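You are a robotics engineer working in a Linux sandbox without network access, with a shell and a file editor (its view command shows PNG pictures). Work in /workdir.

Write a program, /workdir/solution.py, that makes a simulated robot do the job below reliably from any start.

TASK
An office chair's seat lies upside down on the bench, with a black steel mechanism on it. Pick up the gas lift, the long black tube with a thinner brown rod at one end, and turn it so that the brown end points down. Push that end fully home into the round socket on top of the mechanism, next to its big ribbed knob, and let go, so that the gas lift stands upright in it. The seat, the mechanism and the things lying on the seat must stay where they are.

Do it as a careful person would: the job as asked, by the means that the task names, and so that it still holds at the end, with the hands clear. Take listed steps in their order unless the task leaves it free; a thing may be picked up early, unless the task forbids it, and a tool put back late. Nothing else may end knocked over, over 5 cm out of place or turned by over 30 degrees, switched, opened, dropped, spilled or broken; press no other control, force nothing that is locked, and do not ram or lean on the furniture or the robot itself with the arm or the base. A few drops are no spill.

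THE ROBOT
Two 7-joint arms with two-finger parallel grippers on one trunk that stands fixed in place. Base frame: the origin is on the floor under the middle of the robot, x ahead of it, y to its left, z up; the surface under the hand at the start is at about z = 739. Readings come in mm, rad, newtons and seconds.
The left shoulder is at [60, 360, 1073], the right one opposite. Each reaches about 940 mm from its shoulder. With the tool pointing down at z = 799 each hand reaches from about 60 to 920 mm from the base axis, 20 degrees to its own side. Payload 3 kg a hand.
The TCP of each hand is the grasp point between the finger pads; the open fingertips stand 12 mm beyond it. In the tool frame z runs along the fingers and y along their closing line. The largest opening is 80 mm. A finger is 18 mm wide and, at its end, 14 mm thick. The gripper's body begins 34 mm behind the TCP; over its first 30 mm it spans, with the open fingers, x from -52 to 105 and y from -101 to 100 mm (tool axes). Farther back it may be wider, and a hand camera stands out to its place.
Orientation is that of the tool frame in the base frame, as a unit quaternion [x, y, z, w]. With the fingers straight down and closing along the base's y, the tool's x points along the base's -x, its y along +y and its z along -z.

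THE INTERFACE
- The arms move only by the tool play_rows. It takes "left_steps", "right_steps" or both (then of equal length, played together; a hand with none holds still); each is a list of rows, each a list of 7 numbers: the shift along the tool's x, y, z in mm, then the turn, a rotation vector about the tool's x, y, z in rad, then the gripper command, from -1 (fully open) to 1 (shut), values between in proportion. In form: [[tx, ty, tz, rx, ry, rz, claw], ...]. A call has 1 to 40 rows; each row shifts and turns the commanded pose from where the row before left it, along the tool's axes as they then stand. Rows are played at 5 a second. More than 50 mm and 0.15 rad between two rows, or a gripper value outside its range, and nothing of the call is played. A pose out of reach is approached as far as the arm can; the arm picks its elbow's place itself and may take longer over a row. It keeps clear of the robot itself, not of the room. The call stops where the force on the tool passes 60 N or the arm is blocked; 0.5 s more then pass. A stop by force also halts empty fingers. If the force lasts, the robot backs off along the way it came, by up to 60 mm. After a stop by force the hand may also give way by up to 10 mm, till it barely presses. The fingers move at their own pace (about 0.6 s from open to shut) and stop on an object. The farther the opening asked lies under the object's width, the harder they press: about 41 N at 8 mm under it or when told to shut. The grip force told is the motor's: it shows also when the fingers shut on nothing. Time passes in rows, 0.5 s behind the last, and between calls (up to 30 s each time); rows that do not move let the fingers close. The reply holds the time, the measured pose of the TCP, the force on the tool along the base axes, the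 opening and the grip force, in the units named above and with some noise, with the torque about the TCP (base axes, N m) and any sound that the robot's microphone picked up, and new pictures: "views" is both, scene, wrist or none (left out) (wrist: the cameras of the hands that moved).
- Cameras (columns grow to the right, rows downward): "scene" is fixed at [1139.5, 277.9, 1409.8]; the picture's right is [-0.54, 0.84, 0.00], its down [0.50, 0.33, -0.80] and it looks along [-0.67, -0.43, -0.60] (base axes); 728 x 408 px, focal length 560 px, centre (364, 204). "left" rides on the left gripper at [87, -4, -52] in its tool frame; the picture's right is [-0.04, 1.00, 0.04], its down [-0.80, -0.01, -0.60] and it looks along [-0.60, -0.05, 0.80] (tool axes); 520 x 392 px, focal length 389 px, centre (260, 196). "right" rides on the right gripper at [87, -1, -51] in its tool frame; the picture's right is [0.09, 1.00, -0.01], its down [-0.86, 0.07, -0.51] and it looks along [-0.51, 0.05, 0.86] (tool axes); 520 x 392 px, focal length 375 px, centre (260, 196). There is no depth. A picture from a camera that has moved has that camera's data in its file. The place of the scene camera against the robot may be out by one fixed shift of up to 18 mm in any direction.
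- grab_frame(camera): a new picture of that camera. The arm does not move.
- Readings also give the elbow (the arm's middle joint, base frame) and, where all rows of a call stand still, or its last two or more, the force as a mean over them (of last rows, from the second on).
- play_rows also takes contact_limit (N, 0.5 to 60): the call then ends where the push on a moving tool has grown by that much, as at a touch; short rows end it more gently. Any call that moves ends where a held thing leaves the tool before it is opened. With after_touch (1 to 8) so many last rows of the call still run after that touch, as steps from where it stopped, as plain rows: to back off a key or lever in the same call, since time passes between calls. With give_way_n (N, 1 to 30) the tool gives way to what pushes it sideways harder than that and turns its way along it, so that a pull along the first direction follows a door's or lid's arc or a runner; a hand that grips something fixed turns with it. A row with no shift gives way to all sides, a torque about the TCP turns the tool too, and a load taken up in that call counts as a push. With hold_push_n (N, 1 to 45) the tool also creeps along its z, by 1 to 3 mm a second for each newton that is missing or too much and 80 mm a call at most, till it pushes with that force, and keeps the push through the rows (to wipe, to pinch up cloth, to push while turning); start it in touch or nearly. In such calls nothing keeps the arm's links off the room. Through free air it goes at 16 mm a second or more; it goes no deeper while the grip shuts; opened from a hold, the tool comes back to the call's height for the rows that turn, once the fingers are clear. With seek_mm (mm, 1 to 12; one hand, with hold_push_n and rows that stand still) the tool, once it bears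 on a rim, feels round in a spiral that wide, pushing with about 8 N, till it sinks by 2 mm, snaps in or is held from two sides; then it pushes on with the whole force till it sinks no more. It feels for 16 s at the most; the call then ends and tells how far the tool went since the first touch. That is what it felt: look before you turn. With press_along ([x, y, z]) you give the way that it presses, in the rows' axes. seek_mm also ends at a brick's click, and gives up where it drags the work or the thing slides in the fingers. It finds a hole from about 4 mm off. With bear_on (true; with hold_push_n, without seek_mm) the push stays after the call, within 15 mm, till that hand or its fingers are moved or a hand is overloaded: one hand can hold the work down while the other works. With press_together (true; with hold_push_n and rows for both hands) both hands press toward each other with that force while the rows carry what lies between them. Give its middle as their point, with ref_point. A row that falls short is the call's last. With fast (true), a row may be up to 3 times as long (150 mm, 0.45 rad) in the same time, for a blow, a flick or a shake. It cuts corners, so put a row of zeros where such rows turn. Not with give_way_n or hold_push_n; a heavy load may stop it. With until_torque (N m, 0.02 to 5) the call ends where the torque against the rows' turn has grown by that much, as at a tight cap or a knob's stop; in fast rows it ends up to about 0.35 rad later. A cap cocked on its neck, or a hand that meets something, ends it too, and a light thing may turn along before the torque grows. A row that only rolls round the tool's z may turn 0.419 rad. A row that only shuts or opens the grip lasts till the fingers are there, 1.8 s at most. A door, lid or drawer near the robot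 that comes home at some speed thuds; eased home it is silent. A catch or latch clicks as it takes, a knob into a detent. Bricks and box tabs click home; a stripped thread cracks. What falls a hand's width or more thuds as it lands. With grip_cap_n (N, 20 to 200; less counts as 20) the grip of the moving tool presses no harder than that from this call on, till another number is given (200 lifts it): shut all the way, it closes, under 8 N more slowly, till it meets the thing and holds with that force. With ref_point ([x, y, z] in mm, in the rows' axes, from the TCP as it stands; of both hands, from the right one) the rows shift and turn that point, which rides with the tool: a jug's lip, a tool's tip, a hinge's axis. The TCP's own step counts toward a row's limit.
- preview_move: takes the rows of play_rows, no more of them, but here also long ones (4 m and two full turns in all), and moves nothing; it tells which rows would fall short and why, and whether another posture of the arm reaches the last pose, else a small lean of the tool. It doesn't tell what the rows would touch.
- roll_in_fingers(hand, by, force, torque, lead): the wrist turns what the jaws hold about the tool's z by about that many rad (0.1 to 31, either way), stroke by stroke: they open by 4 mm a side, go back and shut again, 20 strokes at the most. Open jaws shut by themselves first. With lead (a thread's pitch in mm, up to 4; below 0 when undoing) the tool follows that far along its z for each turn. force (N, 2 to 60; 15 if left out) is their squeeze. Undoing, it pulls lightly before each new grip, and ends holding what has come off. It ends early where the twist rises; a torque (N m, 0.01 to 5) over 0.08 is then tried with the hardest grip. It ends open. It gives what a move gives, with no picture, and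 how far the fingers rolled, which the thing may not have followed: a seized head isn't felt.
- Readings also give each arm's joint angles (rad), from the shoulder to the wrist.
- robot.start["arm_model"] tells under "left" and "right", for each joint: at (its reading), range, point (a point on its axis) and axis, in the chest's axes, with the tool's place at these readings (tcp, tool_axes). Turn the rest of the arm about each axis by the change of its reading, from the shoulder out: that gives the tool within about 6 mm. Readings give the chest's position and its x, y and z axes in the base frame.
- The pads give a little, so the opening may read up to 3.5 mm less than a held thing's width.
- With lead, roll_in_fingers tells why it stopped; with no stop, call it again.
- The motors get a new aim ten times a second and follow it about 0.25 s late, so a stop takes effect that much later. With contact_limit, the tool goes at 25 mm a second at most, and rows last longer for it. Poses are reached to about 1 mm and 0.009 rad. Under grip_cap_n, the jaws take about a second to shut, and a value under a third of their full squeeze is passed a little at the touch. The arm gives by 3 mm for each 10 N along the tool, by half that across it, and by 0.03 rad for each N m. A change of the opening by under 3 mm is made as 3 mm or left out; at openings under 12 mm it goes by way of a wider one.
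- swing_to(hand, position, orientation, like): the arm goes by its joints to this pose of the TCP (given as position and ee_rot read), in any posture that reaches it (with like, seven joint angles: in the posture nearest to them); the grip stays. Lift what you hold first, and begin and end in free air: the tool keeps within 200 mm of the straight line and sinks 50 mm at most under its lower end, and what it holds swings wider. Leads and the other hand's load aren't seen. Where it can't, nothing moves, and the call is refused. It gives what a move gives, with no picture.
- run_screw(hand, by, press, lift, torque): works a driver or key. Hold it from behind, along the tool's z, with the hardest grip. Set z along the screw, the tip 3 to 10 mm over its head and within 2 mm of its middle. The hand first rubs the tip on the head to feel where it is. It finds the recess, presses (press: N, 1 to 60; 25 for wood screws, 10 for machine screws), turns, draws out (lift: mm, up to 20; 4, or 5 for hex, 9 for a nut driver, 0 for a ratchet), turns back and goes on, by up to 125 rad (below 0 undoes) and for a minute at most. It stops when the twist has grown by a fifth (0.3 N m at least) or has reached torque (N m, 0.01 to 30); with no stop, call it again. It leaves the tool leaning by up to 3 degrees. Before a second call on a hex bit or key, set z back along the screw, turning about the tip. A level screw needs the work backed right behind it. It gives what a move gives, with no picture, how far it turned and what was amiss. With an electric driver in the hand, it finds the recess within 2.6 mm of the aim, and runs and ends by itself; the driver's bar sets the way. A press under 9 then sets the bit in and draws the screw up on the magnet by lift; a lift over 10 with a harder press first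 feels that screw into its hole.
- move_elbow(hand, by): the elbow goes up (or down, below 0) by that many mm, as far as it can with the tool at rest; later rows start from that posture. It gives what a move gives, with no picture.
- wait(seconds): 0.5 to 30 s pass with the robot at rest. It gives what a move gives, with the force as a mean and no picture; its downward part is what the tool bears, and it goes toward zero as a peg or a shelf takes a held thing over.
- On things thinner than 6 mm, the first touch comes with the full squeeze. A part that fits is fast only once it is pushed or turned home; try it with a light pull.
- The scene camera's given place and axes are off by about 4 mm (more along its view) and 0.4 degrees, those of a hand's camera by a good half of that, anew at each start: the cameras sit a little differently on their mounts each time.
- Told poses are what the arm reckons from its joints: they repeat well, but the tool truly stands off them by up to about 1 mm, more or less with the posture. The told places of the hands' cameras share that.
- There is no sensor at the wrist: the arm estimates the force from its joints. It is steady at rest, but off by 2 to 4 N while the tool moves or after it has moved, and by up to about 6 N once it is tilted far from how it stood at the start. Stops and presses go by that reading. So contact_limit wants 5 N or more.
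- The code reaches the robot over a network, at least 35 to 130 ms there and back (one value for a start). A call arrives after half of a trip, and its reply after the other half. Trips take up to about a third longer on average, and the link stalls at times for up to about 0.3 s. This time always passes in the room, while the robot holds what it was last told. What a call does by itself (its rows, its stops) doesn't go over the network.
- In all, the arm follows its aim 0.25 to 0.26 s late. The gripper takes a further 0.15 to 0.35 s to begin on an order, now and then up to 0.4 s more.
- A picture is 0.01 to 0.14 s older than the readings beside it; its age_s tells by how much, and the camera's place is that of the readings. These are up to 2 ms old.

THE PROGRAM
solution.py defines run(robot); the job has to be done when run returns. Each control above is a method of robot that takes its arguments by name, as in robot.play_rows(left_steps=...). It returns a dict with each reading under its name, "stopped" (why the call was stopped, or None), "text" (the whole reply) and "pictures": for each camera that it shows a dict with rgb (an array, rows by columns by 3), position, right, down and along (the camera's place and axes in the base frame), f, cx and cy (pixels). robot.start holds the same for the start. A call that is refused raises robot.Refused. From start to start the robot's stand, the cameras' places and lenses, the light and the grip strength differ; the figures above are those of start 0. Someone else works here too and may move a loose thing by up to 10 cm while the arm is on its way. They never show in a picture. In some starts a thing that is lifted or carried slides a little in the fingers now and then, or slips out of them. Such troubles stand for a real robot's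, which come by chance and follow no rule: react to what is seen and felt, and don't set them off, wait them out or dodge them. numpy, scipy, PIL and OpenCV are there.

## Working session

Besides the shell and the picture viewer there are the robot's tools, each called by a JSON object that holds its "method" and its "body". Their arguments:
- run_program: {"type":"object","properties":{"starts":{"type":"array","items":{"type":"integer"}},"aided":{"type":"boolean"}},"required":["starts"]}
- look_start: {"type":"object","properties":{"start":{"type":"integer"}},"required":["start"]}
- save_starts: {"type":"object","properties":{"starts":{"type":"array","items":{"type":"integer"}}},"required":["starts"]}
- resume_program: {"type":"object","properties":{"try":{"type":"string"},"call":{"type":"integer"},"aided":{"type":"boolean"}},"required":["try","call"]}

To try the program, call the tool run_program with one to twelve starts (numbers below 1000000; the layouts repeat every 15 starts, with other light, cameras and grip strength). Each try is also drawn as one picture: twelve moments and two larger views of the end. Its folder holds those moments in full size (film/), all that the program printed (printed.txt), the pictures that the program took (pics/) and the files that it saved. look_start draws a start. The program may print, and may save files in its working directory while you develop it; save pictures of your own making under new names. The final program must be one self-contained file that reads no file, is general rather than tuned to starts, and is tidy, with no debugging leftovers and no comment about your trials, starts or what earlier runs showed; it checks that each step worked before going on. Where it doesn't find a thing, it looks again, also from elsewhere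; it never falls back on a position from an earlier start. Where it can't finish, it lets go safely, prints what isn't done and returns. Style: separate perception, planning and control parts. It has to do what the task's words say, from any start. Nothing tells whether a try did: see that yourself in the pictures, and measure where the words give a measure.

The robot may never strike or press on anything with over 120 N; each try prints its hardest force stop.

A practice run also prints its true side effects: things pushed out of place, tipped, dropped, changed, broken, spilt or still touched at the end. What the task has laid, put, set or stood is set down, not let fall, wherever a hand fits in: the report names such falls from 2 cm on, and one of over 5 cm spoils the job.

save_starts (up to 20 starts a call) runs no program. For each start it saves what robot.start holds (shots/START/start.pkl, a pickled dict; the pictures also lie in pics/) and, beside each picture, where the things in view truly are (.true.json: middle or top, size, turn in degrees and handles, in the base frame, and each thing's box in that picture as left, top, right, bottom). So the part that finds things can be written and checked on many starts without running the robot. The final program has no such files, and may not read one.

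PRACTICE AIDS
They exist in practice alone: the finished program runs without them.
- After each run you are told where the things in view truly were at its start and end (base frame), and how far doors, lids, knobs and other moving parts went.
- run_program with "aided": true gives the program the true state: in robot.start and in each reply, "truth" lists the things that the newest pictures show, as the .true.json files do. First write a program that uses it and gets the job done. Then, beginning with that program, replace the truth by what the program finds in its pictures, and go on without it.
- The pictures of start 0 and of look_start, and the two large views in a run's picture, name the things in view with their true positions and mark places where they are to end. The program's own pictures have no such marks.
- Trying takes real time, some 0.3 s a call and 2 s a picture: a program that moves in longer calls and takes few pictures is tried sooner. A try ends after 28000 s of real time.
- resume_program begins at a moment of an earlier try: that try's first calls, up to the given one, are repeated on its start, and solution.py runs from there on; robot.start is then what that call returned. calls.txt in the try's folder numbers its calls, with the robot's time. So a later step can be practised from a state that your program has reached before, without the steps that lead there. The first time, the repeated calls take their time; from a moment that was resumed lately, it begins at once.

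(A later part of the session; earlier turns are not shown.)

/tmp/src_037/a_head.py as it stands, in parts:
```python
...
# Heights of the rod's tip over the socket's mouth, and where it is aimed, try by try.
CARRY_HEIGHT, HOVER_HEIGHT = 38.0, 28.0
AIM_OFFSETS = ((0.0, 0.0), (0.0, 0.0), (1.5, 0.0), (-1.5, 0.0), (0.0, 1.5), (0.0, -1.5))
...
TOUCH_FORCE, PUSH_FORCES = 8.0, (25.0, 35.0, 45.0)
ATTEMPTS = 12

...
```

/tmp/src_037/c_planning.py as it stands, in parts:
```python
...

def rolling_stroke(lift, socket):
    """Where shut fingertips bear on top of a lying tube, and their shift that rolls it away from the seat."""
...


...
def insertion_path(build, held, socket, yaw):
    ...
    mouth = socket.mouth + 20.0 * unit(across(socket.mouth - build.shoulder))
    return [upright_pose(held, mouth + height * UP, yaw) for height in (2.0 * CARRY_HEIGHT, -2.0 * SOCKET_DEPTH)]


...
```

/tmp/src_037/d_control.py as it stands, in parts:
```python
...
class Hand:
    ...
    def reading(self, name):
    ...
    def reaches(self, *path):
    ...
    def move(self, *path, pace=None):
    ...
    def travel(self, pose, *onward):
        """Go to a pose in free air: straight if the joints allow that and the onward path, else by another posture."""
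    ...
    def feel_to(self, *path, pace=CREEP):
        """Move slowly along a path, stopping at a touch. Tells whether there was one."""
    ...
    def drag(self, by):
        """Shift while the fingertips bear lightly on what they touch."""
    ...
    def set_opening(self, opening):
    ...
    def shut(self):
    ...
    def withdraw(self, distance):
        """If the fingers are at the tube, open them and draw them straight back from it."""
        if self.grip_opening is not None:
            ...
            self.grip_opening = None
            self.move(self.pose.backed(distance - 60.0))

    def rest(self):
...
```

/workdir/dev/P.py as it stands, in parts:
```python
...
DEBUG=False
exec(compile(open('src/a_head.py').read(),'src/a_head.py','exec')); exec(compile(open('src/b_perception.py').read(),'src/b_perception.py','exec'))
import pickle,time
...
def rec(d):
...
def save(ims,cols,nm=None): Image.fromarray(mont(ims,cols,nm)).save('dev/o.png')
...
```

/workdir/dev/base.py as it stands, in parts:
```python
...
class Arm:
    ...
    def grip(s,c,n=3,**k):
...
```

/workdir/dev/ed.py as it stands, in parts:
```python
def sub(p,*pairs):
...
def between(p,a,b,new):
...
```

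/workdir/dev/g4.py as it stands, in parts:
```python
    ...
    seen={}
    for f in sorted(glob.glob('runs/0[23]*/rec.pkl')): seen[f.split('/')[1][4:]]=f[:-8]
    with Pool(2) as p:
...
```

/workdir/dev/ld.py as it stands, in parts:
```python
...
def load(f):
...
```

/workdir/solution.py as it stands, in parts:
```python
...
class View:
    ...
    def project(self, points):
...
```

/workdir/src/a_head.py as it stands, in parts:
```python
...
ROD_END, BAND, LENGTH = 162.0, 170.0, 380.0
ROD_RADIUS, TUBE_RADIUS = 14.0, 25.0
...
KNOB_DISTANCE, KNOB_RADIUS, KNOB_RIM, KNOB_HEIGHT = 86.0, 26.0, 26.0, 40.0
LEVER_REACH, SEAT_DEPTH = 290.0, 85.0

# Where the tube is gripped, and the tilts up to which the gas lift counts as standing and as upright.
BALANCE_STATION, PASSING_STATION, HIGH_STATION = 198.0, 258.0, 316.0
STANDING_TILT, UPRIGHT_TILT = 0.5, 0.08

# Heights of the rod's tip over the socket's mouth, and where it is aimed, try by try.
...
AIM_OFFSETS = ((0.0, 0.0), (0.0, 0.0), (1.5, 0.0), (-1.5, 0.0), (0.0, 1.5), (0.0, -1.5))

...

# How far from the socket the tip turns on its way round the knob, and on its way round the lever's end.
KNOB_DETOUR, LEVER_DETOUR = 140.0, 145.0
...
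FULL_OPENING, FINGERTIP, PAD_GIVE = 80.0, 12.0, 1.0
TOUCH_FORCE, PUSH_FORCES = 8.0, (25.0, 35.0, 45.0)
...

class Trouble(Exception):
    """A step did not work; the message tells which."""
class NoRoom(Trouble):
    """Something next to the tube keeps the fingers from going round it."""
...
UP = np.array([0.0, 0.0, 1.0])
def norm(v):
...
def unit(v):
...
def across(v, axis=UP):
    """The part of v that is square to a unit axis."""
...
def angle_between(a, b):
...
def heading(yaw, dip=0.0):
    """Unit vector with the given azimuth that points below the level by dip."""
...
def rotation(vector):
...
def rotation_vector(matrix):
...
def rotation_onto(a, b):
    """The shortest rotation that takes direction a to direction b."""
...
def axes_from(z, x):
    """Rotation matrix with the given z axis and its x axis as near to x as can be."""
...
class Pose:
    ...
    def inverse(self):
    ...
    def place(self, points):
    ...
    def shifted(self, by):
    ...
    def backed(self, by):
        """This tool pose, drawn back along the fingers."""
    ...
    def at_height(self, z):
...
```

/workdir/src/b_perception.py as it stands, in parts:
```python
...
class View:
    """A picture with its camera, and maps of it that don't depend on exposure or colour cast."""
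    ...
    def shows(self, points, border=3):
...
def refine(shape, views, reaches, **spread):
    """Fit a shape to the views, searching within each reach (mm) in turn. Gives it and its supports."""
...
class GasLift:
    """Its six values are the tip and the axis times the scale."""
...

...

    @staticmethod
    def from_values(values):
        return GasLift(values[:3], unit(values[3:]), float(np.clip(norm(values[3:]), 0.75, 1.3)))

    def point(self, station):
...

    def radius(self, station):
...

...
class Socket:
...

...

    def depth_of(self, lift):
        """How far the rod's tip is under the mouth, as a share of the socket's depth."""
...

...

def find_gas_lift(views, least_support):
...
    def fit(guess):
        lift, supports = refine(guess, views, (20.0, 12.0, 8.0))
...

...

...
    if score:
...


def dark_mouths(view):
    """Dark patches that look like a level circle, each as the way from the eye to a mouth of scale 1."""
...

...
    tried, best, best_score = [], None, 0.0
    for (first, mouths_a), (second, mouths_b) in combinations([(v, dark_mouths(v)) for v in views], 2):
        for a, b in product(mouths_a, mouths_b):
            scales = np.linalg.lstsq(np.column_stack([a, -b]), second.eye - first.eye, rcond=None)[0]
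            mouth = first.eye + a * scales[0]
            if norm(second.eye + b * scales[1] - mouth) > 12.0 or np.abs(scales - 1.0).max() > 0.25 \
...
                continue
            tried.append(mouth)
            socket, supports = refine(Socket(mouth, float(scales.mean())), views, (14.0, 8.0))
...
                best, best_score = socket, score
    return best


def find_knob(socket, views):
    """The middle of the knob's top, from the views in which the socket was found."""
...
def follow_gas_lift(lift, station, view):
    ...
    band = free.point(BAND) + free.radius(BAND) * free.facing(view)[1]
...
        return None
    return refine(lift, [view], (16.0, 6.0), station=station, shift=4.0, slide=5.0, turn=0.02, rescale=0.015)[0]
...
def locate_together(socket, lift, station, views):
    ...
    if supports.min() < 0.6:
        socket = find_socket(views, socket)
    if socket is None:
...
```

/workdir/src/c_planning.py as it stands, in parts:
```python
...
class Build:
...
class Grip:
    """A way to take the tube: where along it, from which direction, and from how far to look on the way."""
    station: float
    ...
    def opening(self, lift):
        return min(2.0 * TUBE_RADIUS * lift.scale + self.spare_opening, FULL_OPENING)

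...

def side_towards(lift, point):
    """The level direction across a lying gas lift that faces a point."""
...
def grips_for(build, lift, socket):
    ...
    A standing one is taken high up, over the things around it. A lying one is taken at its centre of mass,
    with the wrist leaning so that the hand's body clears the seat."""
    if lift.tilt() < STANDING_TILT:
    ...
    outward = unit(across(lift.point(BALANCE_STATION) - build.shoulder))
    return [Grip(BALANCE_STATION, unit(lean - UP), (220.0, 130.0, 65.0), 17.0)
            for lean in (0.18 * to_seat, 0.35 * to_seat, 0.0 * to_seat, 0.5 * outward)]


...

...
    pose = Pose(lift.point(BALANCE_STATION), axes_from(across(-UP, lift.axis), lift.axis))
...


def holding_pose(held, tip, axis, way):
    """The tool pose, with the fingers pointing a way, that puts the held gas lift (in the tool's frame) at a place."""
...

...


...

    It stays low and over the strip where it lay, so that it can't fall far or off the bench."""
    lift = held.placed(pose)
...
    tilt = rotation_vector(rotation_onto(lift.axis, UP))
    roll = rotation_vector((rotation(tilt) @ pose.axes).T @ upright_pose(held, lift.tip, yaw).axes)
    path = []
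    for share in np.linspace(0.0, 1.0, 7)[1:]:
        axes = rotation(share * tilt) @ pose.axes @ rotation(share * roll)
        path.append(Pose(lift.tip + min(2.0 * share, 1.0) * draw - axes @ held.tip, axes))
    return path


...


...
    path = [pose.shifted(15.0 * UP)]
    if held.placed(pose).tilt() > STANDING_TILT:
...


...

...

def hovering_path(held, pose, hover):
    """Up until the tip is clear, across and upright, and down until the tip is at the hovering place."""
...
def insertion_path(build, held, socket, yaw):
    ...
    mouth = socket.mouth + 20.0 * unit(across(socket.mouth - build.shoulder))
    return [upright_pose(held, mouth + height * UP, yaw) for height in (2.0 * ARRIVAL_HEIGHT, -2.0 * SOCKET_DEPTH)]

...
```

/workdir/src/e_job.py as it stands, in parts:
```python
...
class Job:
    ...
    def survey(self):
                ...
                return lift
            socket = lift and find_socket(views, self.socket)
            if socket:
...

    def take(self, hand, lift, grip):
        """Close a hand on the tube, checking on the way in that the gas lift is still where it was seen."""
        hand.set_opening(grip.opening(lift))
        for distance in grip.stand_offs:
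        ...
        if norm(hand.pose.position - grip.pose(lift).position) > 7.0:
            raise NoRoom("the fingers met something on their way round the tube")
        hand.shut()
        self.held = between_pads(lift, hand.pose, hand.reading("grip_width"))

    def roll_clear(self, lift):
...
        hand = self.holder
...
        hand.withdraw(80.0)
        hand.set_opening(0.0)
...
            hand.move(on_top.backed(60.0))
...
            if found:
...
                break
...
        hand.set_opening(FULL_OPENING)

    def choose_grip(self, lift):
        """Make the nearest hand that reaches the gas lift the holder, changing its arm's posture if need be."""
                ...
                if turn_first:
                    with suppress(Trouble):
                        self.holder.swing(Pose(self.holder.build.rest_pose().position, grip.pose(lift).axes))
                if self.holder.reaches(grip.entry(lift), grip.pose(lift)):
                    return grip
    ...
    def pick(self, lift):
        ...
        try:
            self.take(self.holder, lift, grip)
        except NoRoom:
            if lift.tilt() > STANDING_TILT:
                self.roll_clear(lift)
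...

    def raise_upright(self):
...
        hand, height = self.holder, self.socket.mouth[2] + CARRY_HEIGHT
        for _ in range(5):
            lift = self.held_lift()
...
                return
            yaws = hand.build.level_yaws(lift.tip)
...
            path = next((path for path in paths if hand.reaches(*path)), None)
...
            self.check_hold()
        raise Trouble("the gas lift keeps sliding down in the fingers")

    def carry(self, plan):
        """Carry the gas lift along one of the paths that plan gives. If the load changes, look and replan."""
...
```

```bash
cd /workdir && cp -r src /tmp/src_037 && python - <<'E'
import sys; sys.path.insert(0,'dev')
from ed import *
# perception
between('src/b_perception.py','def find_gas_lift(','def dark_mouths','''def find_gas_lift(views, least_support):
    """The best match for the gas lift in any pose, if at least two views show it that well; else None."""
    def fit(guess):
        lift, supports = refine(guess, views, (20.0, 12.0, 8.0))
        pieces = np.array([len(lift.visible_pieces(view)[0]) for view in views])
        return (0.85 < lift.scale < 1.17) * supports ** 4 @ pieces, np.sum((supports > least_support) & (pieces > 7)), lift

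    def best(fits):
        return max(fits, key=lambda entry: entry[0], default=(0.0, 0, None))

    score, good_views, lift = first = best(map(fit, gas_lift_guesses(views)))
    if score:
        end_for_end = GasLift(lift.point(ROD_END), -lift.axis)
        score, good_views, lift = best([first, fit(end_for_end)])
    return lift if score and good_views > 1 else None


''')
between('src/b_perception.py','def find_socket(','def find_knob','''def find_socket(views, known):
    """The socket next to its knob, from at least two views, or None. If it is known already, it must be near there."""
    tried, best, best_score = [], None, 0.0
    for (first, mouths_a), (second, mouths_b) in combinations([(v, dark_mouths(v)) for v in views], 2):
        for a, b in product(mouths_a, mouths_b):
            scales = np.linalg.lstsq(np.column_stack([a, -b]), second.eye - first.eye, rcond=None)[0]
            mouth = first.eye + a * scales[0]
            if norm(second.eye + b * scales[1] - mouth) > 12.0 or np.abs(scales - 1.0).max() > 0.25 \\
                    or angle_between(a, b) < 0.12 or any(norm(mouth - other) < 20.0 for other in tried) \\
                    or (known and not known.may_have_moved_to(mouth)):
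                continue
            tried.append(mouth)
            socket, supports = refine(Socket(mouth, float(scales.mean())), views, (14.0, 8.0))
            score, good_views = np.sum(supports ** 4), [view for view, support in zip(views, supports) if support > 0.6]
            if score > best_score and len(socket.knob_sightings(good_views)) > 1:
                best, best_score = socket, score
    return best


''')
sub('src/b_perception.py',
('find_socket(views, socket.mouth[2] - 30.0)','find_socket(views, socket)'),
('''    def depth_of(self, lift):''','''    def may_have_moved_to(self, place):
        return norm(across(place - self.mouth)) < 150.0 and abs(place[2] - self.mouth[2]) < 35.0

    def depth_of(self, lift):'''),
('''    band_missing = view.shows(band, border=35) and not free.landmarks(view, 15.0)
    if supports[0] < 0.6 or band_missing or norm(across(free.point(station) - lift.point(station))) > allowed:
''','''    marks = len(free.landmarks(view, 15.0))
    shown = supports[0] + 0.05 * marks > 0.6 and (marks or not view.shows(band, border=35))
    if not shown or norm(across(free.point(station) - lift.point(station))) > allowed:
'''))
# planning
between('src/c_planning.py','def rolling_stroke(','def holding_pose','''def rolling_strokes(lift, socket, count):
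    """Where shut fingertips bear on top of a lying tube, stroke by stroke, and their shift away from the seat.

    The tube rolls half as far as the fingertips go."""
    shift = -36.0 * side_towards(lift, socket.mouth)
    pose = Pose(lift.point(BALANCE_STATION), axes_from(across(-UP, lift.axis), lift.axis))
    on_top = pose.backed(lift.radius(BALANCE_STATION) + FINGERTIP)
    return [on_top.shifted(stroke * shift / 2.0) for stroke in range(count)], shift


''')
between('src/c_planning.py','def righting_path(','def hovering_path','''def clearing_shift(lift, socket, pull=0.0):
    """The level shift that draws a gas lift along its axis by pull, and its tip out from under the seat's lever."""
    outward = across(lift.tip + pull * lift.axis - socket.mouth)
    under_lever = lift.tilt() > STANDING_TILT and socket.mouth[2] - lift.tip[2] > SEAT_DEPTH * lift.scale
    return pull * across(lift.axis) + under_lever * max(LEVER_REACH * lift.scale + 40.0 - norm(outward), 0.0) * unit(outward)


def righting_path(held, pose, socket, yaw, pull):
    """Tip the gas lift up about its tip.

    It stays low and over the strip where it lay, so that it can't fall far or off the bench."""
    lift = held.placed(pose)
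    wrist_over_seat = unit(across(lift.tip - socket.mouth)) @ heading(yaw) > 0.5
    draw = clearing_shift(lift, socket, pull) + (70.0 if wrist_over_seat else 10.0) * UP
    tilt = rotation_vector(rotation_onto(lift.axis, UP))
    roll = rotation_vector((rotation(tilt) @ pose.axes).T @ upright_pose(held, lift.tip, yaw).axes)
    path = []
    for share in np.linspace(0.0, 1.0, 7)[1:]:
        axes = rotation(share * tilt) @ pose.axes @ rotation(share * roll)
        path.append(Pose(lift.tip + min(2.0 * share, 1.0) * draw - axes @ held.tip, axes))
    return path


def raised(held, pose, socket):
    """The pose straight over this one at which the tip is high enough to be carried."""
    return pose.shifted(max(socket.mouth[2] + CARRY_HEIGHT - held.placed(pose).tip[2], 0.0) * UP)


def lifting_path(held, pose, socket, yaw, pull=0.0):
    """Off the bench, upright if need be, and straight up."""
    path = [pose.shifted(15.0 * UP)]
    if held.placed(pose).tilt() > STANDING_TILT:
        path += righting_path(held, path[0], socket, yaw, pull)
    return path + [raised(held, path[-1], socket)]


def hoisting_path(held, pose, socket):
    """Off the bench, clear of the lever and straight up, for an arm that can only turn the gas lift in free air."""
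    clear = pose.shifted(15.0 * UP + clearing_shift(held.placed(pose), socket))
    return [pose.shifted(15.0 * UP), clear, raised(held, clear, socket).shifted(KNOB_HEIGHT * UP)]


def carrying_paths(held, tip, socket, knob, yaw):
    """Ways from where the tip is to over the socket, best first. They rise only on their last leg.

    The tip is lower than the knob, so it has to go round that. It had better go round the lever too,
    because a load that came down on its paddle would tip the mechanism."""
    seat = Pose(socket.mouth + CARRY_HEIGHT * UP, axes_from(UP, knob - socket.mouth))
    to_knob, to_lever, _ = seat.inverse().place(tip) / held.scale
    detours = [[(0.0, np.copysign(KNOB_DETOUR, to_lever), 0.0)] if to_knob > 20.0 else []]
    if to_lever > LEVER_REACH and to_knob > -LEVER_DETOUR:
        detours.insert(0, [(-LEVER_DETOUR, LEVER_REACH + 30.0, 0.0)])
    return [[upright_pose(held, seat.place(held.scale * np.array(corner)), yaw) for corner in detour]
            + [upright_pose(held, socket.mouth + ARRIVAL_HEIGHT * UP, yaw)] for detour in detours]


''')
sub('src/c_planning.py',('(2.0 * CARRY_HEIGHT, -2.0','(2.0 * ARRIVAL_HEIGHT, -2.0'))
sub('src/a_head.py',('CARRY_HEIGHT, HOVER_HEIGHT = 38.0, 28.0','CARRY_HEIGHT, ARRIVAL_HEIGHT, HOVER_HEIGHT = -4.0, 38.0, 28.0'),
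('ATTEMPTS = 12','ATTEMPTS = 14'))
# job
between('src/e_job.py','    def roll_clear(','    def choose_grip','''    def roll_clear(self, lift):
        """Roll a lying gas lift away from the seat. The higher the fingers were stopped, the more room is needed."""
        hand = self.holder
        stopped_at = hand.pose.position[2] - lift.point(BALANCE_STATION)[2]
        tops, shift = rolling_strokes(lift, self.socket, max(int(stopped_at / 22.0), 1))
        hand.withdraw(80.0)
        hand.set_opening(0.0)
        for on_top in tops:
            hand.move(on_top.backed(60.0))
            found = hand.feel_to(on_top.backed(-15.0)) and norm(hand.pose.position - on_top.position) < 15.0
            if found:
                hand.drag(shift)
            hand.move(hand.pose.backed(60.0))
            if not found:
                break
        hand.move(hand.pose.backed(140.0))
        hand.set_opening(FULL_OPENING)

''')
between('src/e_job.py','    def raise_upright(','    def carry(','''    def raise_upright(self):
        """Hold the gas lift brown end down, its tip higher than the lever."""
        hand, height = self.holder, self.socket.mouth[2] + CARRY_HEIGHT
        for _ in range(5):
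            lift = self.held_lift()
            if lift.tilt() < STANDING_TILT and lift.tip[2] > height - 10.0:
                return
            yaws = hand.build.level_yaws(lift.tip)
            paths = (lifting_path(self.held, hand.pose, self.socket, yaw, pull) for pull, yaw in product(PULLS, yaws))
            path = next((path for path in paths if hand.reaches(*path)), None)
            first, *onward = path or hoisting_path(self.held, hand.pose, self.socket)
            hand.move(first, pace=Hand.SLOW)
            hand.move(*onward)
            if path is None:
                hand.travel(upright_pose(self.held, hand.pose.at_height(height + KNOB_HEIGHT).position, yaws[0]))
            self.check_hold()
        raise Trouble("the gas lift keeps sliding down in the fingers")

''')
sub('src/e_job.py',('find_socket(views, lift.tip[2])','find_socket(views, self.socket)'))
sub('src/a_head.py',('''# How far from the socket the tip turns''','''# How far a lying gas lift is drawn along its axis while it is tipped up, if the arm's reach asks for that.
PULLS = (0.0, 50.0, 100.0, 170.0)

# How far from the socket the tip turns'''))
E
./mk.sh dev/wrap.py && cat > dev/h3.py <<'E'
import sys,os; sys.path.insert(0,'dev')
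from P import *
cv2.setNumThreads(1)
from multiprocessing import Pool
def one(a):
    d,i=a; n,args,old=rec1(d,i)
    if n=='find_gas_lift':
        L=find_gas_lift(args[0],args[1] if len(args)>1 else .7)
        if (L and old and L.gap(old)<25) or (L is None and old is None): return '.'
        return f'\n{d[5:]}:{i} {len(args[0])} {L and (L.tip.round(),(L.axis*57).round())} old {old and old.tip.round()}\n'
    S=find_socket(args[0],None)
    if S and old and norm(S.mouth-old.mouth)<10: return ','
    return f'\n{d[5:]}:{i} sock {S and S.mouth.round()} old {old and old.mouth.round()}\n'
def rec1(d,i):
    pics,R=pickle.load(open(d+'/rec.pkl','rb'))
    def un(x):
        if isinstance(x,tuple): return View(pics[x[1]][0]) if x[0]=='view' else {'lift':GasLift,'socket':Socket}[x[0]](*x[1:])
        return [un(y) for y in x] if isinstance(x,list) else x
    return un(R[i])
if __name__=='__main__':
    A=[]
    for f in sorted(glob.glob('runs/03[2-7]*/rec.pkl')):
        R=pickle.load(open(f,'rb'))[1]
        I=[i for i,r in enumerate(R) if r[0]=='find_gas_lift']; A+=[(f[:-8],i) for i in (I if '7_start121' in f else I[:3])]
        I=[i for i,r in enumerate(R) if r[0]=='find_socket']; A+=[(f[:-8],i) for i in (I[5:7] if '7_start121' in f else I[:1])]
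    with Pool(2) as p: print(''.join(p.map(one,A,1)))
E
time python dev/h3.py
```

```text
1304 solution.py
..,.,.,...,.,..,.,
032_start107:0 6 (array([ 819., -168.,  681.]), array([-57.,   4.,   1.])) old [ 699. -481.  635.]
.
032_start107:8 6 (array([ 819., -158.,  681.]), array([-57.,   4.,   1.])) old [ 698. -477.  637.]
,..,.
033_start101:5 6 None old [815.  30. 673.]
.,..,.,.,.,..,...,.,...,.,..,.,.,...,.
035_start110:6 6 (array([ 841., -596.,  801.]), array([40., 40., -4.])) old [ 957. -495.  781.]

035_start110:9 6 (array([ 838., -594.,  803.]), array([40., 40., -4.])) old [ 954. -492.  784.]
,.
035_start117:6 6 (array([ 806., -372.,  775.]), array([42., 38., -2.])) old [ 948. -253.  755.]
.,.
035_start118:6 6 (array([ 867., -538.,  750.]), array([43., 37.,  1.])) old [ 998. -431.  749.]
.,.,.,.,..,.,.,..............
037_start121:27 12 None old [ 720. -439.  643.]
........,
037_start121:33 sock [788. 206. 819.] old [ 883. -409.  872.]
.,...,...,.,.,.,.,.,.,...,.,
real	4m7.269s
user	8m2.633s
sys	0m4.403s
```

{"method": "run_program", "body": {"starts": [121,124,126,139], "aided": true}}

```text
start 121: the program ran to its end; ended at 220 s after 173 calls; force stops 0; side effects: none; picture: runs/038_start121/film.png
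truly, at the start (base frame, mm): tilt housing middle [742.0, 202.0, 778.0], turned to -0.0 degrees (shut 0.0, open 10.0); gas lift outer tube middle [553.0, -125.0, 700.0], slid to -0.0 (shut 0.0, open 97.0); tilt tension knob middle [700.0, 202.0, 830.0], turned to 0.0 degrees (shut 0.0, open 720.0); seat height lever middle [782.0, 1.0, 793.0], turned to -0.0 degrees (shut 0.0, open 9.0); long cross-head screwdriver middle [642.0, 97.0, 761.0], turned -14.0 degrees; machine screw middle [652.0, 152.0, 759.0], turned -90.0 degrees; gas lift middle [727.0, -108.0, 700.0], turned -84.0 degrees; machine screw middle [736.0, 283.0, 753.0], turned 80.0 degrees; chair tilt mechanism middle [761.0, 202.0, 768.0], turned -90.0 degrees
truly, at the end (base frame, mm): tilt housing middle [744.0, 202.0, 778.0], turned to -0.0 degrees (shut 0.0, open 10.0); gas lift outer tube middle [787.0, 202.0, 1054.0], slid to -0.0 (shut 0.0, open 97.0); gas lift middle [787.0, 202.0, 879.0], turned -130.0 degrees; seat height lever middle [784.0, 1.0, 793.0], turned to -0.0 degrees (shut 0.0, open 9.0); tilt tension knob middle [702.0, 202.0, 830.0], turned to 0.0 degrees (shut 0.0, open 720.0); long cross-head screwdriver middle [641.0, 97.0, 760.0], turned -14.0 degrees; machine screw middle [736.0, 283.0, 753.0], turned 80.0 degrees; chair tilt mechanism middle [764.0, 202.0, 768.0], turned -90.0 degrees; machine screw middle [652.0, 152.0, 759.0], turned -90.0 degrees; chair seat middle [756.0, 202.0, 718.0], turned -90.0 degrees
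truly, parts that move: tilt housing turns from 0 (shut) to 10 (open) degrees: -0 at the start, -0 to -0 on the way, -0 at the end; gas lift outer tube slides from 0 (shut) to 97 (open) mm: -0 at the start, -0 to -0 on the way, -0 at the end; tilt tension knob turns from 0 (shut) to 720 (open) degrees: 0 at the start, 0 to 0 on the way, 0 at the end; seat height lever turns from 0 (shut) to 9 (open) degrees: -0 at the start, -0 to -0 on the way, -0 at the end; castor wheel turns from 0 (shut) to 360 (open) degrees: 0 at the start, 0 to 0 on the way, 0 at the end; castor wheel turns from 0 (shut) to 360 (open) degrees: 0 at the start, 0 to 0 on the way, 0 at the end; castor wheel turns from 0 (shut) to 360 (open) degrees: 0 at the start, 0 to 0 on the way, 0 at the end
Setback: the gas lift slipped out of the fingers.
Done: the gas lift stands in the socket, pushed home.

start 124: the program ran to its end; ended at 216 s after 177 calls; force stops 0; side effects: none; picture: runs/038_start124/film.png
truly, at the start (base frame, mm): tilt housing middle [817.0, 191.0, 740.0], turned to -0.0 degrees (shut 0.0, open 10.0); tilt tension knob middle [776.0, 188.0, 789.0], turned to 0.0 degrees (shut 0.0, open 720.0); machine screw middle [733.0, 137.0, 721.0], turned -85.0 degrees; machine screw middle [805.0, 268.0, 716.0], turned 84.0 degrees; chair tilt mechanism middle [835.0, 192.0, 730.0], turned -85.0 degrees; long cross-head screwdriver middle [728.0, 83.0, 723.0], turned -10.0 degrees; chair seat middle [830.0, 191.0, 682.0], turned -85.0 degrees; gas lift outer tube middle [660.0, -113.0, 665.0], slid to -0.0 (shut 0.0, open 93.0)
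truly, at the end (base frame, mm): tilt housing middle [816.0, 191.0, 740.0], turned to -0.0 degrees (shut 0.0, open 10.0); gas lift outer tube middle [857.0, 194.0, 1005.0], slid to -0.0 (shut 0.0, open 93.0); gas lift middle [857.0, 194.0, 836.0], turned -98.0 degrees; tilt tension knob middle [775.0, 188.0, 789.0], turned to 0.0 degrees (shut 0.0, open 720.0); seat height lever middle [868.0, 1.0, 753.0], turned to -0.0 degrees (shut 0.0, open 9.0); machine screw middle [805.0, 268.0, 716.0], turned 84.0 degrees; long cross-head screwdriver middle [728.0, 83.0, 722.0], turned -9.0 degrees; chair tilt mechanism middle [835.0, 192.0, 730.0], turned -85.0 degrees; machine screw middle [733.0, 136.0, 721.0], turned -85.0 degrees; chair seat middle [830.0, 191.0, 682.0], turned -85.0 degrees
truly, parts that move: tilt housing turns from 0 (shut) to 10 (open) degrees: -0 at the start, -0 to -0 on the way, -0 at the end; tilt tension knob turns from 0 (shut) to 720 (open) degrees: 0 at the start, 0 to 0 on the way, 0 at the end; gas lift outer tube slides from 0 (shut) to 93 (open) mm: -0 at the start, -0 to -0 on the way, -0 at the end; seat height lever turns from 0 (shut) to 9 (open) degrees: -0 at the start, -0 to -0 on the way, -0 at the end; castor wheel turns from 0 (shut) to 360 (open) degrees: 0 at the start, 0 to 0 on the way, 0 at the end; castor wheel turns from 0 (shut) to 360 (open) degrees: 0 at the start, 0 to 0 on the way, 0 at the end
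Setback: the gas lift slipped out of the fingers.
Done: the gas lift stands in the socket, pushed home.

start 126: the program ran to its end; ended at 202 s after 160 calls; force stops 0; side effects: none; picture: runs/038_start126/film.png
truly, at the start (base frame, mm): tilt housing middle [740.0, 119.0, 751.0], turned to -0.0 degrees (shut 0.0, open 10.0); tilt tension knob middle [699.0, 122.0, 801.0], turned to 0.0 degrees (shut 0.0, open 720.0); gas lift outer tube middle [538.0, -181.0, 676.0], slid to -0.0 (shut 0.0, open 94.0); machine screw middle [650.0, 76.0, 732.0], turned -93.0 degrees; machine screw middle [739.0, 198.0, 727.0], turned 77.0 degrees; chair tilt mechanism middle [759.0, 118.0, 741.0], turned -93.0 degrees; gas lift middle [708.0, -194.0, 676.0], turned -94.0 degrees; long cross-head screwdriver middle [637.0, 23.0, 735.0], turned -17.0 degrees; seat height lever middle [767.0, -77.0, 765.0], turned to -0.0 degrees (shut 0.0, open 9.0); chair seat middle [753.0, 118.0, 693.0], turned -93.0 degrees; sponge middle [753.0, -375.0, 668.0]
truly, at the end (base frame, mm): tilt housing middle [739.0, 119.0, 751.0], turned to -0.0 degrees (shut 0.0, open 10.0); gas lift outer tube middle [780.0, 117.0, 1019.0], slid to -0.0 (shut 0.0, open 94.0); gas lift middle [780.0, 117.0, 848.0], turned -98.0 degrees; seat height lever middle [767.0, -77.0, 765.0], turned to -0.0 degrees (shut 0.0, open 9.0); tilt tension knob middle [698.0, 121.0, 801.0], turned to 0.0 degrees (shut 0.0, open 720.0); long cross-head screwdriver middle [637.0, 23.0, 734.0], turned -18.0 degrees; machine screw middle [650.0, 76.0, 732.0], turned -93.0 degrees; chair tilt mechanism middle [758.0, 118.0, 741.0], turned -93.0 degrees; chair seat middle [753.0, 118.0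, 693.0], turned -93.0 degrees; machine screw middle [739.0, 198.0, 727.0], turned 77.0 degrees; sponge middle [753.0, -375.0, 668.0]
truly, parts that move: tilt housing turns from 0 (shut) to 10 (open) degrees: -0 at the start, -0 to -0 on the way, -0 at the end; tilt tension knob turns from 0 (shut) to 720 (open) degrees: 0 at the start, 0 to 0 on the way, 0 at the end; gas lift outer tube slides from 0 (shut) to 94 (open) mm: -0 at the start, -0 to -0 on the way, -0 at the end; seat height lever turns from 0 (shut) to 9 (open) degrees: -0 at the start, -0 to -0 on the way, -0 at the end; castor wheel turns from 0 (shut) to 360 (open) degrees: 0 at the start, 0 to 0 on the way, 0 at the end; castor wheel turns from 0 (shut) to 360 (open) degrees: 0 at the start, 0 to 0 on the way, 0 at the end; castor wheel turns from 0 (shut) to 360 (open) degrees: 0 at the start, 0 to 0 on the way, 0 at the end
Setback: the gas lift slipped out of the fingers.
Setback: the fingers met something on their way round the tube.
Done: the gas lift stands in the socket, pushed home.

start 139: the program ran to its end; ended at 564 s after 686 calls; force stops 0; side effects: none; picture: runs/038_start139/film.png
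truly, at the start (base frame, mm): tilt housing middle [817.0, 191.0, 740.0], turned to -0.0 degrees (shut 0.0, open 10.0); tilt tension knob middle [776.0, 187.0, 789.0], turned to 0.0 degrees (shut 0.0, open 720.0); gas lift outer tube middle [660.0, -114.0, 665.0], slid to -0.0 (shut 0.0, open 93.0); machine screw middle [733.0, 136.0, 721.0], turned -85.0 degrees; machine screw middle [805.0, 268.0, 716.0], turned 84.0 degrees; long cross-head screwdriver middle [728.0, 82.0, 723.0], turned -10.0 degrees; chair tilt mechanism middle [835.0, 192.0, 730.0], turned -85.0 degrees; gas lift middle [828.0, -110.0, 665.0], turned -89.0 degrees; chair seat middle [830.0, 191.0, 682.0], turned -85.0 degrees; seat height lever middle [869.0, 1.0, 753.0], turned to -0.0 degrees (shut 0.0, open 9.0)
truly, at the end (base frame, mm): tilt housing middle [817.0, 191.0, 740.0], turned to -0.0 degrees (shut 0.0, open 10.0)
truly, parts that move: tilt housing turns from 0 (shut) to 10 (open) degrees: -0 at the start, -0 to -0 on the way, -0 at the end; tilt tension knob turns from 0 (shut) to 720 (open) degrees: 0 at the start, 0 to 0 on the way, 0 at the end; gas lift outer tube slides from 0 (shut) to 93 (open) mm: -0 at the start, -0 to -0 on the way, -0 at the end; seat height lever turns from 0 (shut) to 9 (open) degrees: -0 at the start, -0 to -0 on the way, -0 at the end; castor wheel turns from 0 (shut) to 360 (open) degrees: 0 at the start, 0 to 0 on the way, 0 at the end
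Setback: the gas lift slipped out of the fingers.
Setback: the arm fell short of its goal.
Setback: no hand reaches the gas lift.
Setback: no hand reaches the gas lift.
Setback: no hand reaches the gas lift.
Setback: no hand reaches the gas lift.
Setback: no hand reaches the gas lift.
Setback: no hand reaches the gas lift.
Setback: no hand reaches the gas lift.
Setback: no hand reaches the gas lift.
Setback: no hand reaches the gas lift.
Setback: no hand reaches the gas lift.
Setback: no hand reaches the gas lift.
Setback: no hand reaches the gas lift.
Not done: the gas lift is not home in the socket.
```

```bash
cd /workdir && for s in 121 124 126 139; do echo == $s; dev/T 038_start$s "find_gas|locate_held|TROUBLE|thud|stopped|raise_upright.* play|carry" 100 | grep -v preview | head -$([ $s = 139 ] && echo 8 || echo 13); done; dev/S 038_start139 "^(3[6-9]|4[0-5]) " 120; ls runs/038_start139/film
```

```text
== 121
 >> find lift [817.84 -96.8 699.52] ax [-57.02 -5.6 0.32] k 0.995 err tip [ 4.26 2.74 -0.48] s260 [-
35 raise_upright r [ 624.3 -114.9 714.8] F [-0.8 -1.5 -7.7] w 47.2 
36 raise_upright r [ 637.1 -122.2 784.3] F [-2. -0.5 -0.3] w 0.0 thud LEFT 7
!! TROUBLE the gas lift slipped out of the fingers
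 >> find lift [820.99 -74.46 699.83] ax [-57.22 -2.93 -0.38] k 0.978 err tip [ 2.13 1.58 -0.17] s260
76 take<pick r C [630.6 -85.4 705.9] F [-0.3 -2.6 2.5] w 66.3 STOP 13
79 raise_upright r [630.2 -85.2 720.2] F [-0.5 0.1 -8.4] w 48.0 
80 raise_upright r [ 823.8 -122.8 1010.7] F [-0.6 -2.4 3.4] w 47.2 
 >> locate_held lift [ 830.81 -116.88 672.8 ] ax [-0.62 0.2 57.3 ] k 0.980 err tip [ 5.81 1.12 -3.2 
93 raise_upright r [ 824.9 -123.7 1023.5] F [-0.6 -4. -9.1] w 47.2 
94 raise_upright r [ 823.4 -123. 1150.6] F [-0.1 -3.2 -9.5] w 47.2 
 >> locate_held lift [ 827.48 -113.94 814.71] ax [-0.09 -0.21 57.3 ] k 0.980 err tip [ 3.98 2.57 -1.
109 carry<carry r C [ 600.2 -7.4 1149.9] F [-0.6 -1.7 -9.3] w 47.2 
== 124
 >> find GasLift(tip=array([ 913.1 , -108.15, 662.38]), axis=array([-1. , -0.02, 0.01]), scale=0.955
36 raise_upright r [ 728.7 -110.2 686.8] F [ 0.8 -0.4 4.1] w 41.4 
37 raise_upright r [ 730.3 -109.6 707. ] F [-1.8 1. 0.6] w 0.0 LEFT 3
!! TROUBLE the gas lift slipped out of the fingers
 >> find lift [ 911.3 -103.21 662.46] ax [-57.29 0.26 1.22] k 0.963 err tip [ 0.8 0.79 -1.54] s260 [
81 raise_upright r [ 724.6 -101.2 681.9] F [ -2.1 -0.7 -10.6] w 46.1 
82 raise_upright r [ 912.6 -113.8 965. ] F [-3.4 -4.1 -7.9] w 44.7 
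 >> locate_held lift [ 912.87 -114.65 649.97] ax [-0.87 -1.04 57.28] k 0.942 err tip [ 4.38 -5.1 -5.
95 raise_upright r [ 913.1 -113.6 980.2] F [-4.3 -3.2 -9. ] w 44.7 
96 raise_upright r [ 912.5 -113.3 1093.3] F [-5. -4.4 -8.7] w 44.7 
 >> locate_held lift [ 916.66 -115.79 774.56] ax [-1.72 -1.15 57.26] k 0.941 err tip [ 6.67 -5.75 -9
111 carry<carry r C [ 599.7 11.8 1095.2] F [-2.5 -1.3 -7.4] w 44.7 
 >> locate_held lift [592.53 0.22 789.97] ax [ 1.14 0.26 57.29] k 0.941 err tip [ 0.51 -1.78 3.45] s
== 126
 >> find lift [ 791.86 -201.85 670.62] ax [-57.1 4.72 0.92] k 0.966 err tip [ 0.11 -1.45 -5.38] s260
35 raise_upright r [ 604.4 -184.8 690.7] F [ 0.4 0. -11.3] w 45.9 
36 raise_upright r [ 625.8 -186.9 776. ] F [-1.9 0.9 -0.5] w 6.3 LEFT 7
!! TROUBLE the gas lift slipped out of the fingers
 >> find lift [ 789.01 -175.68 670.35] ax [-56.68 8.37 0.9 ] k 0.972 err tip [ 0.85 -1.8 -4.65] s260
76 take<pick r C [ 600. -151.3 706.8] F [ 0.7 -0.5 -0.6] w 65.1 STOP 9
!! TROUBLE the fingers met something on their way round the tube
82 roll_clear<pick r C [ 598.5 -147.4 710.7] F [ 2. -0.6 0.9] w 0.0 STOP 14
 >> find lift [ 786.45 -193.59 671.16] ax [-56.68 8.35 0.7 ] k 0.969 err tip [ 0.29 -1.71 -3.84] s26
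126 raise_upright r [ 601.7 -163.4 687.1] F [ 0.2 -1.1 -10.6] w 46.2 
127 raise_upright r [ 785.8 -197.4 971.9] F [-0.3 -3.3 -4.7] w 46.2 
 >> locate_held lift [ 783.16 -198.55 783.03] ax [ 0.64 0.44 57.29] k 0.944 err tip [-1.34 3.43 -2.9
141 carry<carry r C [ 780. 117.4 1018.5] F [-1. -3.2 -6.3] w 46.2 
== 139
 >> find lift [ 923.43 -111.07 659.51] ax [-57.29 -0.86 0.58] k 0.977 err tip [11.95 -3.06 -5.49] s2
37 raise_upright r [ 731.2 -113.9 679. ] F [ 2. 1. -9.9] w 45.3 
38 raise_upright r [ 782.4 -113.7 814.3] F [-0.1 3.5 -0.5] w 0.0 LEFT 15
!! TROUBLE the gas lift slipped out of the fingers
!! TROUBLE the arm fell short of its goal
 >> find lift [971.09 -22.99 659.79] ax [-40.52 -40.51 0.77] k 0.922 err tip [ 5.3 -5.28 -4.21] s260
!! TROUBLE no hand reaches the gas lift
 >> find lift [971.08 -22.44 659.78] ax [-40.24 -40.79 0.28] k 0.924 err tip [ 5.29 -4.73 -4.22] s26
37 t 38.1 raise_upright r [ 731.2 -113.9 679. ] F [ 2. 1. -9.9] w 45.3 
38 t 41.6 raise_upright r [ 782.4 -113.7 814.3] F [-0.1 3.5 -0.5] w 0.0 stopped in row 15 (right hand): the held thing l
39 t 43.2 clear_empty_hands wait r [ 782.4 -113.6 814.4] F [ 0. 3.3 -0.8] w 0.0 
41 t 44.4 clear_empty_hands l [ 430.6 360.5 1252.8] F [-2.9 -0.3 -0.6] w 80.0 
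42 t 46.2 clear_empty_hands r [ 782.4 -113.7 814.4] F [ 0.1 3.3 -0.7] w 66.2 
43 t 49.8 clear_empty_hands r [ 794.4 -169.6 831.1] F [-1.8 3.5 0.6] w 66.2 
44 t 50.9 clear_empty_hands r [ 796.5 -180.4 835.4] F [-0.8 3.6 -0.8] w 66.2 SHORT
45 t 52.5 clear_empty_hands wait r [ 796.3 -180.4 835.3] F [-0.2 3.3 -0.5] w 66.2 
00_0s.png
01_26s.png
02_50s.png
03_88s.png
04_112s.png
05_140s.png
06_174s.png
07_218s.png
08_270s.png
09_377s.png
10_467s.png
11_564s.png
```

```bash
cd /workdir && python - <<'E'
import glob,pickle,numpy as np
o=[];dep=[]
for f in sorted(glob.glob('runs/0[23]*/rec.pkl')):
    if 'loosen' in open(f.replace('rec.pkl','solution.py')).read(): continue
    try: R=pickle.load(open(f,'rb'))[1]
    except Exception: continue
    for n,a,r in R:
        if n=='locate_held' and r: o.append((a[0][1][2]-r[1][2],f[5:-8]))
s=np.array([x[0] for x in o]); print(len(s),np.histogram(s,[-200,-10,-5,5,8,12,16,20,30,50,100,300]))
print([(round(a),b) for a,b in o if a>8])
E
python - <<'E'
import sys; sys.path.insert(0,'/workdir/dev')
import os; os.chdir('/workdir')
from P import *
R=rec('runs/037_start131'); F=[r for r in R if r[0]=='follow_gas_lift']; H=[r for r in R if r[0]=='locate_held']
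v=H[0][1][2][1]; L=H[0][2]; u=v.project(L.point(198.)).astype(int); print(u)
def crop(v,u,h=45,z=4):
    im=np.pad(v.pic['rgb'],((h,h),(h,h),(0,0))); return cv2.resize(im[u[1]:u[1]+2*h,u[0]:u[0]+2*h],None,fx=z,fy=z,interpolation=cv2.INTER_CUBIC)
ims=[crop(v,np.clip(v.project(L.point(198.)).astype(int),0,390)) for v in H[0][1][2][:2]]+[crop(F[0][1][2],np.array([110,320]),90,2)]
save(ims,3)
E
```

```text
[258 264]Traceback (most recent call last):
  File "<stdin>", line 9, in <module>
ValueError: setting an array element with a sequence. The requested array has an inhomogeneous shape after 1 dimensions. The detected shape was (163,) + inhomogeneous part.
```

View /workdir/dev/o.png

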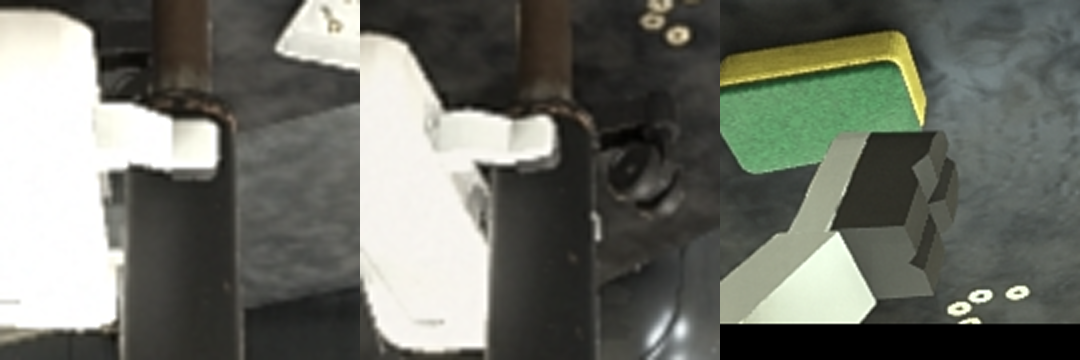

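```bash
cd /workdir && python - <<'E'
import glob,pickle,numpy as np
o=[]
for f in sorted(glob.glob('runs/0[23]*/rec.pkl')):
    if 'loosen' in open(f.replace('rec.pkl','solution.py')).read(): continue
    try: R=pickle.load(open(f,'rb'))[1]
    except Exception: continue
    for n,a,r in R:
        if n=='locate_held' and r and a[0][0]=='lift' and r[0]=='lift': o.append((float(a[0][1][2]-r[1][2]),f[5:-8],float(np.linalg.norm((a[0][1]+a[0][2]*a[1]*a[0][3]-r[1]-r[2]*a[1]*r[3])[:2]))))
s=np.array([x[0] for x in o]); print(len(s),np.histogram(s,[-200,-10,-5,5,8,12,16,20,30,50,100,300]))
print([(round(a),b) for a,b,c in o if a>8]); print([(round(c),b) for a,b,c in o if c>7])
E
grep -h "take<pick" runs/03[678]*/log.txt | grep -v "w [678][0-9]\." | sed 's/.* w \([0-9.]*\).*/\1/' | tr '\n' ' '
```

```text
59 (array([ 3,  4, 41,  3,  2,  1,  0,  0,  0,  0,  5]), array([-200,  -10,   -5,    5,    8,   12,   16,   20,   30,   50,  100,
        300]))
[(8, '032_start101'), (13, '036_start115'), (9, '037_start126'), (112, '037_start126'), (133, '037_start132'), (114, '037_start147'), (144, '038_start121'), (128, '038_start124')]
[(7, '034_start101'), (8, '037_start132')]
52.6 52.5 45.2 52.8 52.5 52.4 52.4 47.6 48.0 45.8 45.5 45.9 46.2 46.2 53.6 45.6 51.4 50.9 47.2 45.8 45.3 46.0 45.8 51.3 47.2 48.0 45.5 46.1 45.9 46.2 45.3 
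```

```bash
cd /workdir && python - <<'E'
import sys; sys.path.insert(0,'dev')
from ed import *
sub('src/a_head.py',('''BALANCE_STATION, PASSING_STATION, HIGH_STATION = 198.0, 258.0, 316.0
''','''BALANCE_STATION, PASSING_STATION, HIGH_STATION, END_STATIONS = 198.0, 258.0, 316.0, (30.0, 335.0)
'''),('# Where the tube is gripped, and the tilts up to which the gas lift counts','# Where the gas lift is gripped, and the tilts up to which it counts'))
sub('src/c_planning.py',('min(2.0 * TUBE_RADIUS * lift.scale + self.spare_opening','min(2.0 * lift.radius(self.station) + self.spare_opening'),
('''    with the wrist leaning so that the hand's body clears the seat."""''','''    with the wrist leaning so that the hand's body clears the seat, or at worst by its near end."""'''),
('''    return [Grip(BALANCE_STATION, unit(lean - UP), (220.0, 130.0, 65.0), 17.0)
            for lean in (0.18 * to_seat, 0.35 * to_seat, 0.0 * to_seat, 0.5 * outward)]
''','''    near_end = min(END_STATIONS, key=lambda station: norm(lift.point(station) - build.shoulder))
    leans = (0.18 * to_seat, 0.35 * to_seat, 0.0 * to_seat, 0.5 * outward)
    return [top_grip(BALANCE_STATION, lean) for lean in leans] + [top_grip(near_end, 0.35 * outward)]
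'''),
('''def side_towards(''','''def top_grip(station, lean):
    return Grip(station, unit(lean - UP), (220.0, 130.0, 65.0), 17.0)


def side_towards('''),
('"""A way to take the tube:','"""A way to take the gas lift:'))
sub('src/d_control.py',('''            self.move(self.pose.backed(distance - 60.0))
''','''            with suppress(Trouble):
                self.move(self.pose.backed(distance - 60.0))
'''),('open them and draw them straight back from it."""','open them and draw them straight back from it, as far as they can go."""'))
sub('src/e_job.py',('''    def take(self, hand, lift, grip):
        """Close a hand on the tube, checking on the way in that the gas lift is still where it was seen."""
''','''    @staticmethod
    def reach_round(hand, lift, grip):
        """Bring open fingers round the gas lift, checking on the way in that it is still where it was seen."""
'''),
('''            raise NoRoom("the fingers met something on their way round the tube")
        hand.shut()
        self.held = between_pads(lift, hand.pose, hand.reading("grip_width"))
''','''            raise NoRoom("the fingers met something on their way round the tube")
        return lift

    def take(self, hand, lift, grip):
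        lift = self.reach_round(hand, lift, grip)
        hand.shut()
        self.held = between_pads(lift, hand.pose, hand.reading("grip_width"))

    def draw_nearer(self, lift, grip):
        """Pull a lying gas lift along by one end, until its middle is where that end was."""
        hand = self.holder
        lift = self.reach_round(hand, lift, grip)
        hand.set_opening(0.0)
        with suppress(Trouble):
            hand.move(hand.pose.shifted(6.0 * UP), pace=Hand.SLOW)
            hand.feel_to(hand.pose.shifted(across(lift.point(grip.station) - lift.point(BALANCE_STATION))))
            hand.move(hand.pose.shifted(-6.0 * UP), pace=Hand.SLOW)
        hand.withdraw(230.0)
'''),
('''        try:
            self.take(self.holder, lift, grip)
''','''        if grip.station in END_STATIONS:
            self.draw_nearer(lift, grip)
            raise Trouble("the gas lift lay too far away and had to be drawn nearer")
        try:
            self.take(self.holder, lift, grip)
'''))
E
./mk.sh dev/wrap.py; sed -n 44,52p runs/038_start139/calls.txt | cut -c1-100
```

```text
1329 solution.py
44 50.9 s play_rows
45 52.5 s wait
46 52.7 s preview_move
47 53.7 s play_rows
48 53.8 s preview_move
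49 57.7 s play_rows
50 62.7 s swing_to
51 63.7 s play_rows
52 64.7 s play_rows
```

{"method": "resume_program", "body": {"try": "038_start139", "call": 49, "aided": true}}

```text
start 139: the program ran to its end; ended at 284 s after 181 calls; force stops 0; side effects: none; picture: runs/039_start139/film.png
truly, at the start (base frame, mm): tilt housing middle [817.0, 191.0, 740.0], turned to -0.0 degrees (shut 0.0, open 10.0); tilt tension knob middle [776.0, 187.0, 789.0], turned to 0.0 degrees (shut 0.0, open 720.0); gas lift outer tube middle [660.0, -114.0, 665.0], slid to -0.0 (shut 0.0, open 93.0); machine screw middle [733.0, 136.0, 721.0], turned -85.0 degrees; machine screw middle [805.0, 268.0, 716.0], turned 84.0 degrees; long cross-head screwdriver middle [728.0, 82.0, 723.0], turned -10.0 degrees; chair tilt mechanism middle [835.0, 192.0, 730.0], turned -85.0 degrees; gas lift middle [828.0, -110.0, 665.0], turned -89.0 degrees; chair seat middle [830.0, 191.0, 682.0], turned -85.0 degrees; seat height lever middle [869.0, 1.0, 753.0], turned to -0.0 degrees (shut 0.0, open 9.0)
truly, at the end (base frame, mm): tilt housing middle [817.0, 191.0, 740.0], turned to -0.0 degrees (shut 0.0, open 10.0); gas lift outer tube middle [858.0, 194.0, 1005.0], slid to -0.0 (shut 0.0, open 93.0); gas lift middle [858.0, 194.0, 836.0], turned 31.0 degrees; tilt tension knob middle [776.0, 188.0, 789.0], turned to 0.0 degrees (shut 0.0, open 720.0); seat height lever middle [869.0, 1.0, 753.0], turned to -0.0 degrees (shut 0.0, open 9.0); long cross-head screwdriver middle [728.0, 83.0, 723.0], turned -10.0 degrees; machine screw middle [805.0, 269.0, 716.0], turned 84.0 degrees; machine screw middle [733.0, 137.0, 721.0], turned -85.0 degrees; chair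 tilt mechanism middle [835.0, 192.0, 730.0], turned -85.0 degrees; chair seat middle [830.0, 192.0, 682.0], turned -85.0 degrees
truly, parts that move: tilt housing turns from 0 (shut) to 10 (open) degrees: -0 at the start, -0 to -0 on the way, -0 at the end; tilt tension knob turns from 0 (shut) to 720 (open) degrees: 0 at the start, 0 to 0 on the way, 0 at the end; gas lift outer tube slides from 0 (shut) to 93 (open) mm: -0 at the start, -0 to -0 on the way, -0 at the end; seat height lever turns from 0 (shut) to 9 (open) degrees: -0 at the start, -0 to -0 on the way, -0 at the end; castor wheel turns from 0 (shut) to 360 (open) degrees: 130.1 at the start, 130.1 to 130.1 on the way, 130.1 at the end; castor wheel turns from 0 (shut) to 360 (open) degrees: 177.3 at the start, 177.3 to 177.3 on the way, 177.3 at the end
Setback: the gas lift lay too far away and had to be drawn nearer.
Done: the gas lift stands in the socket, pushed home.
```

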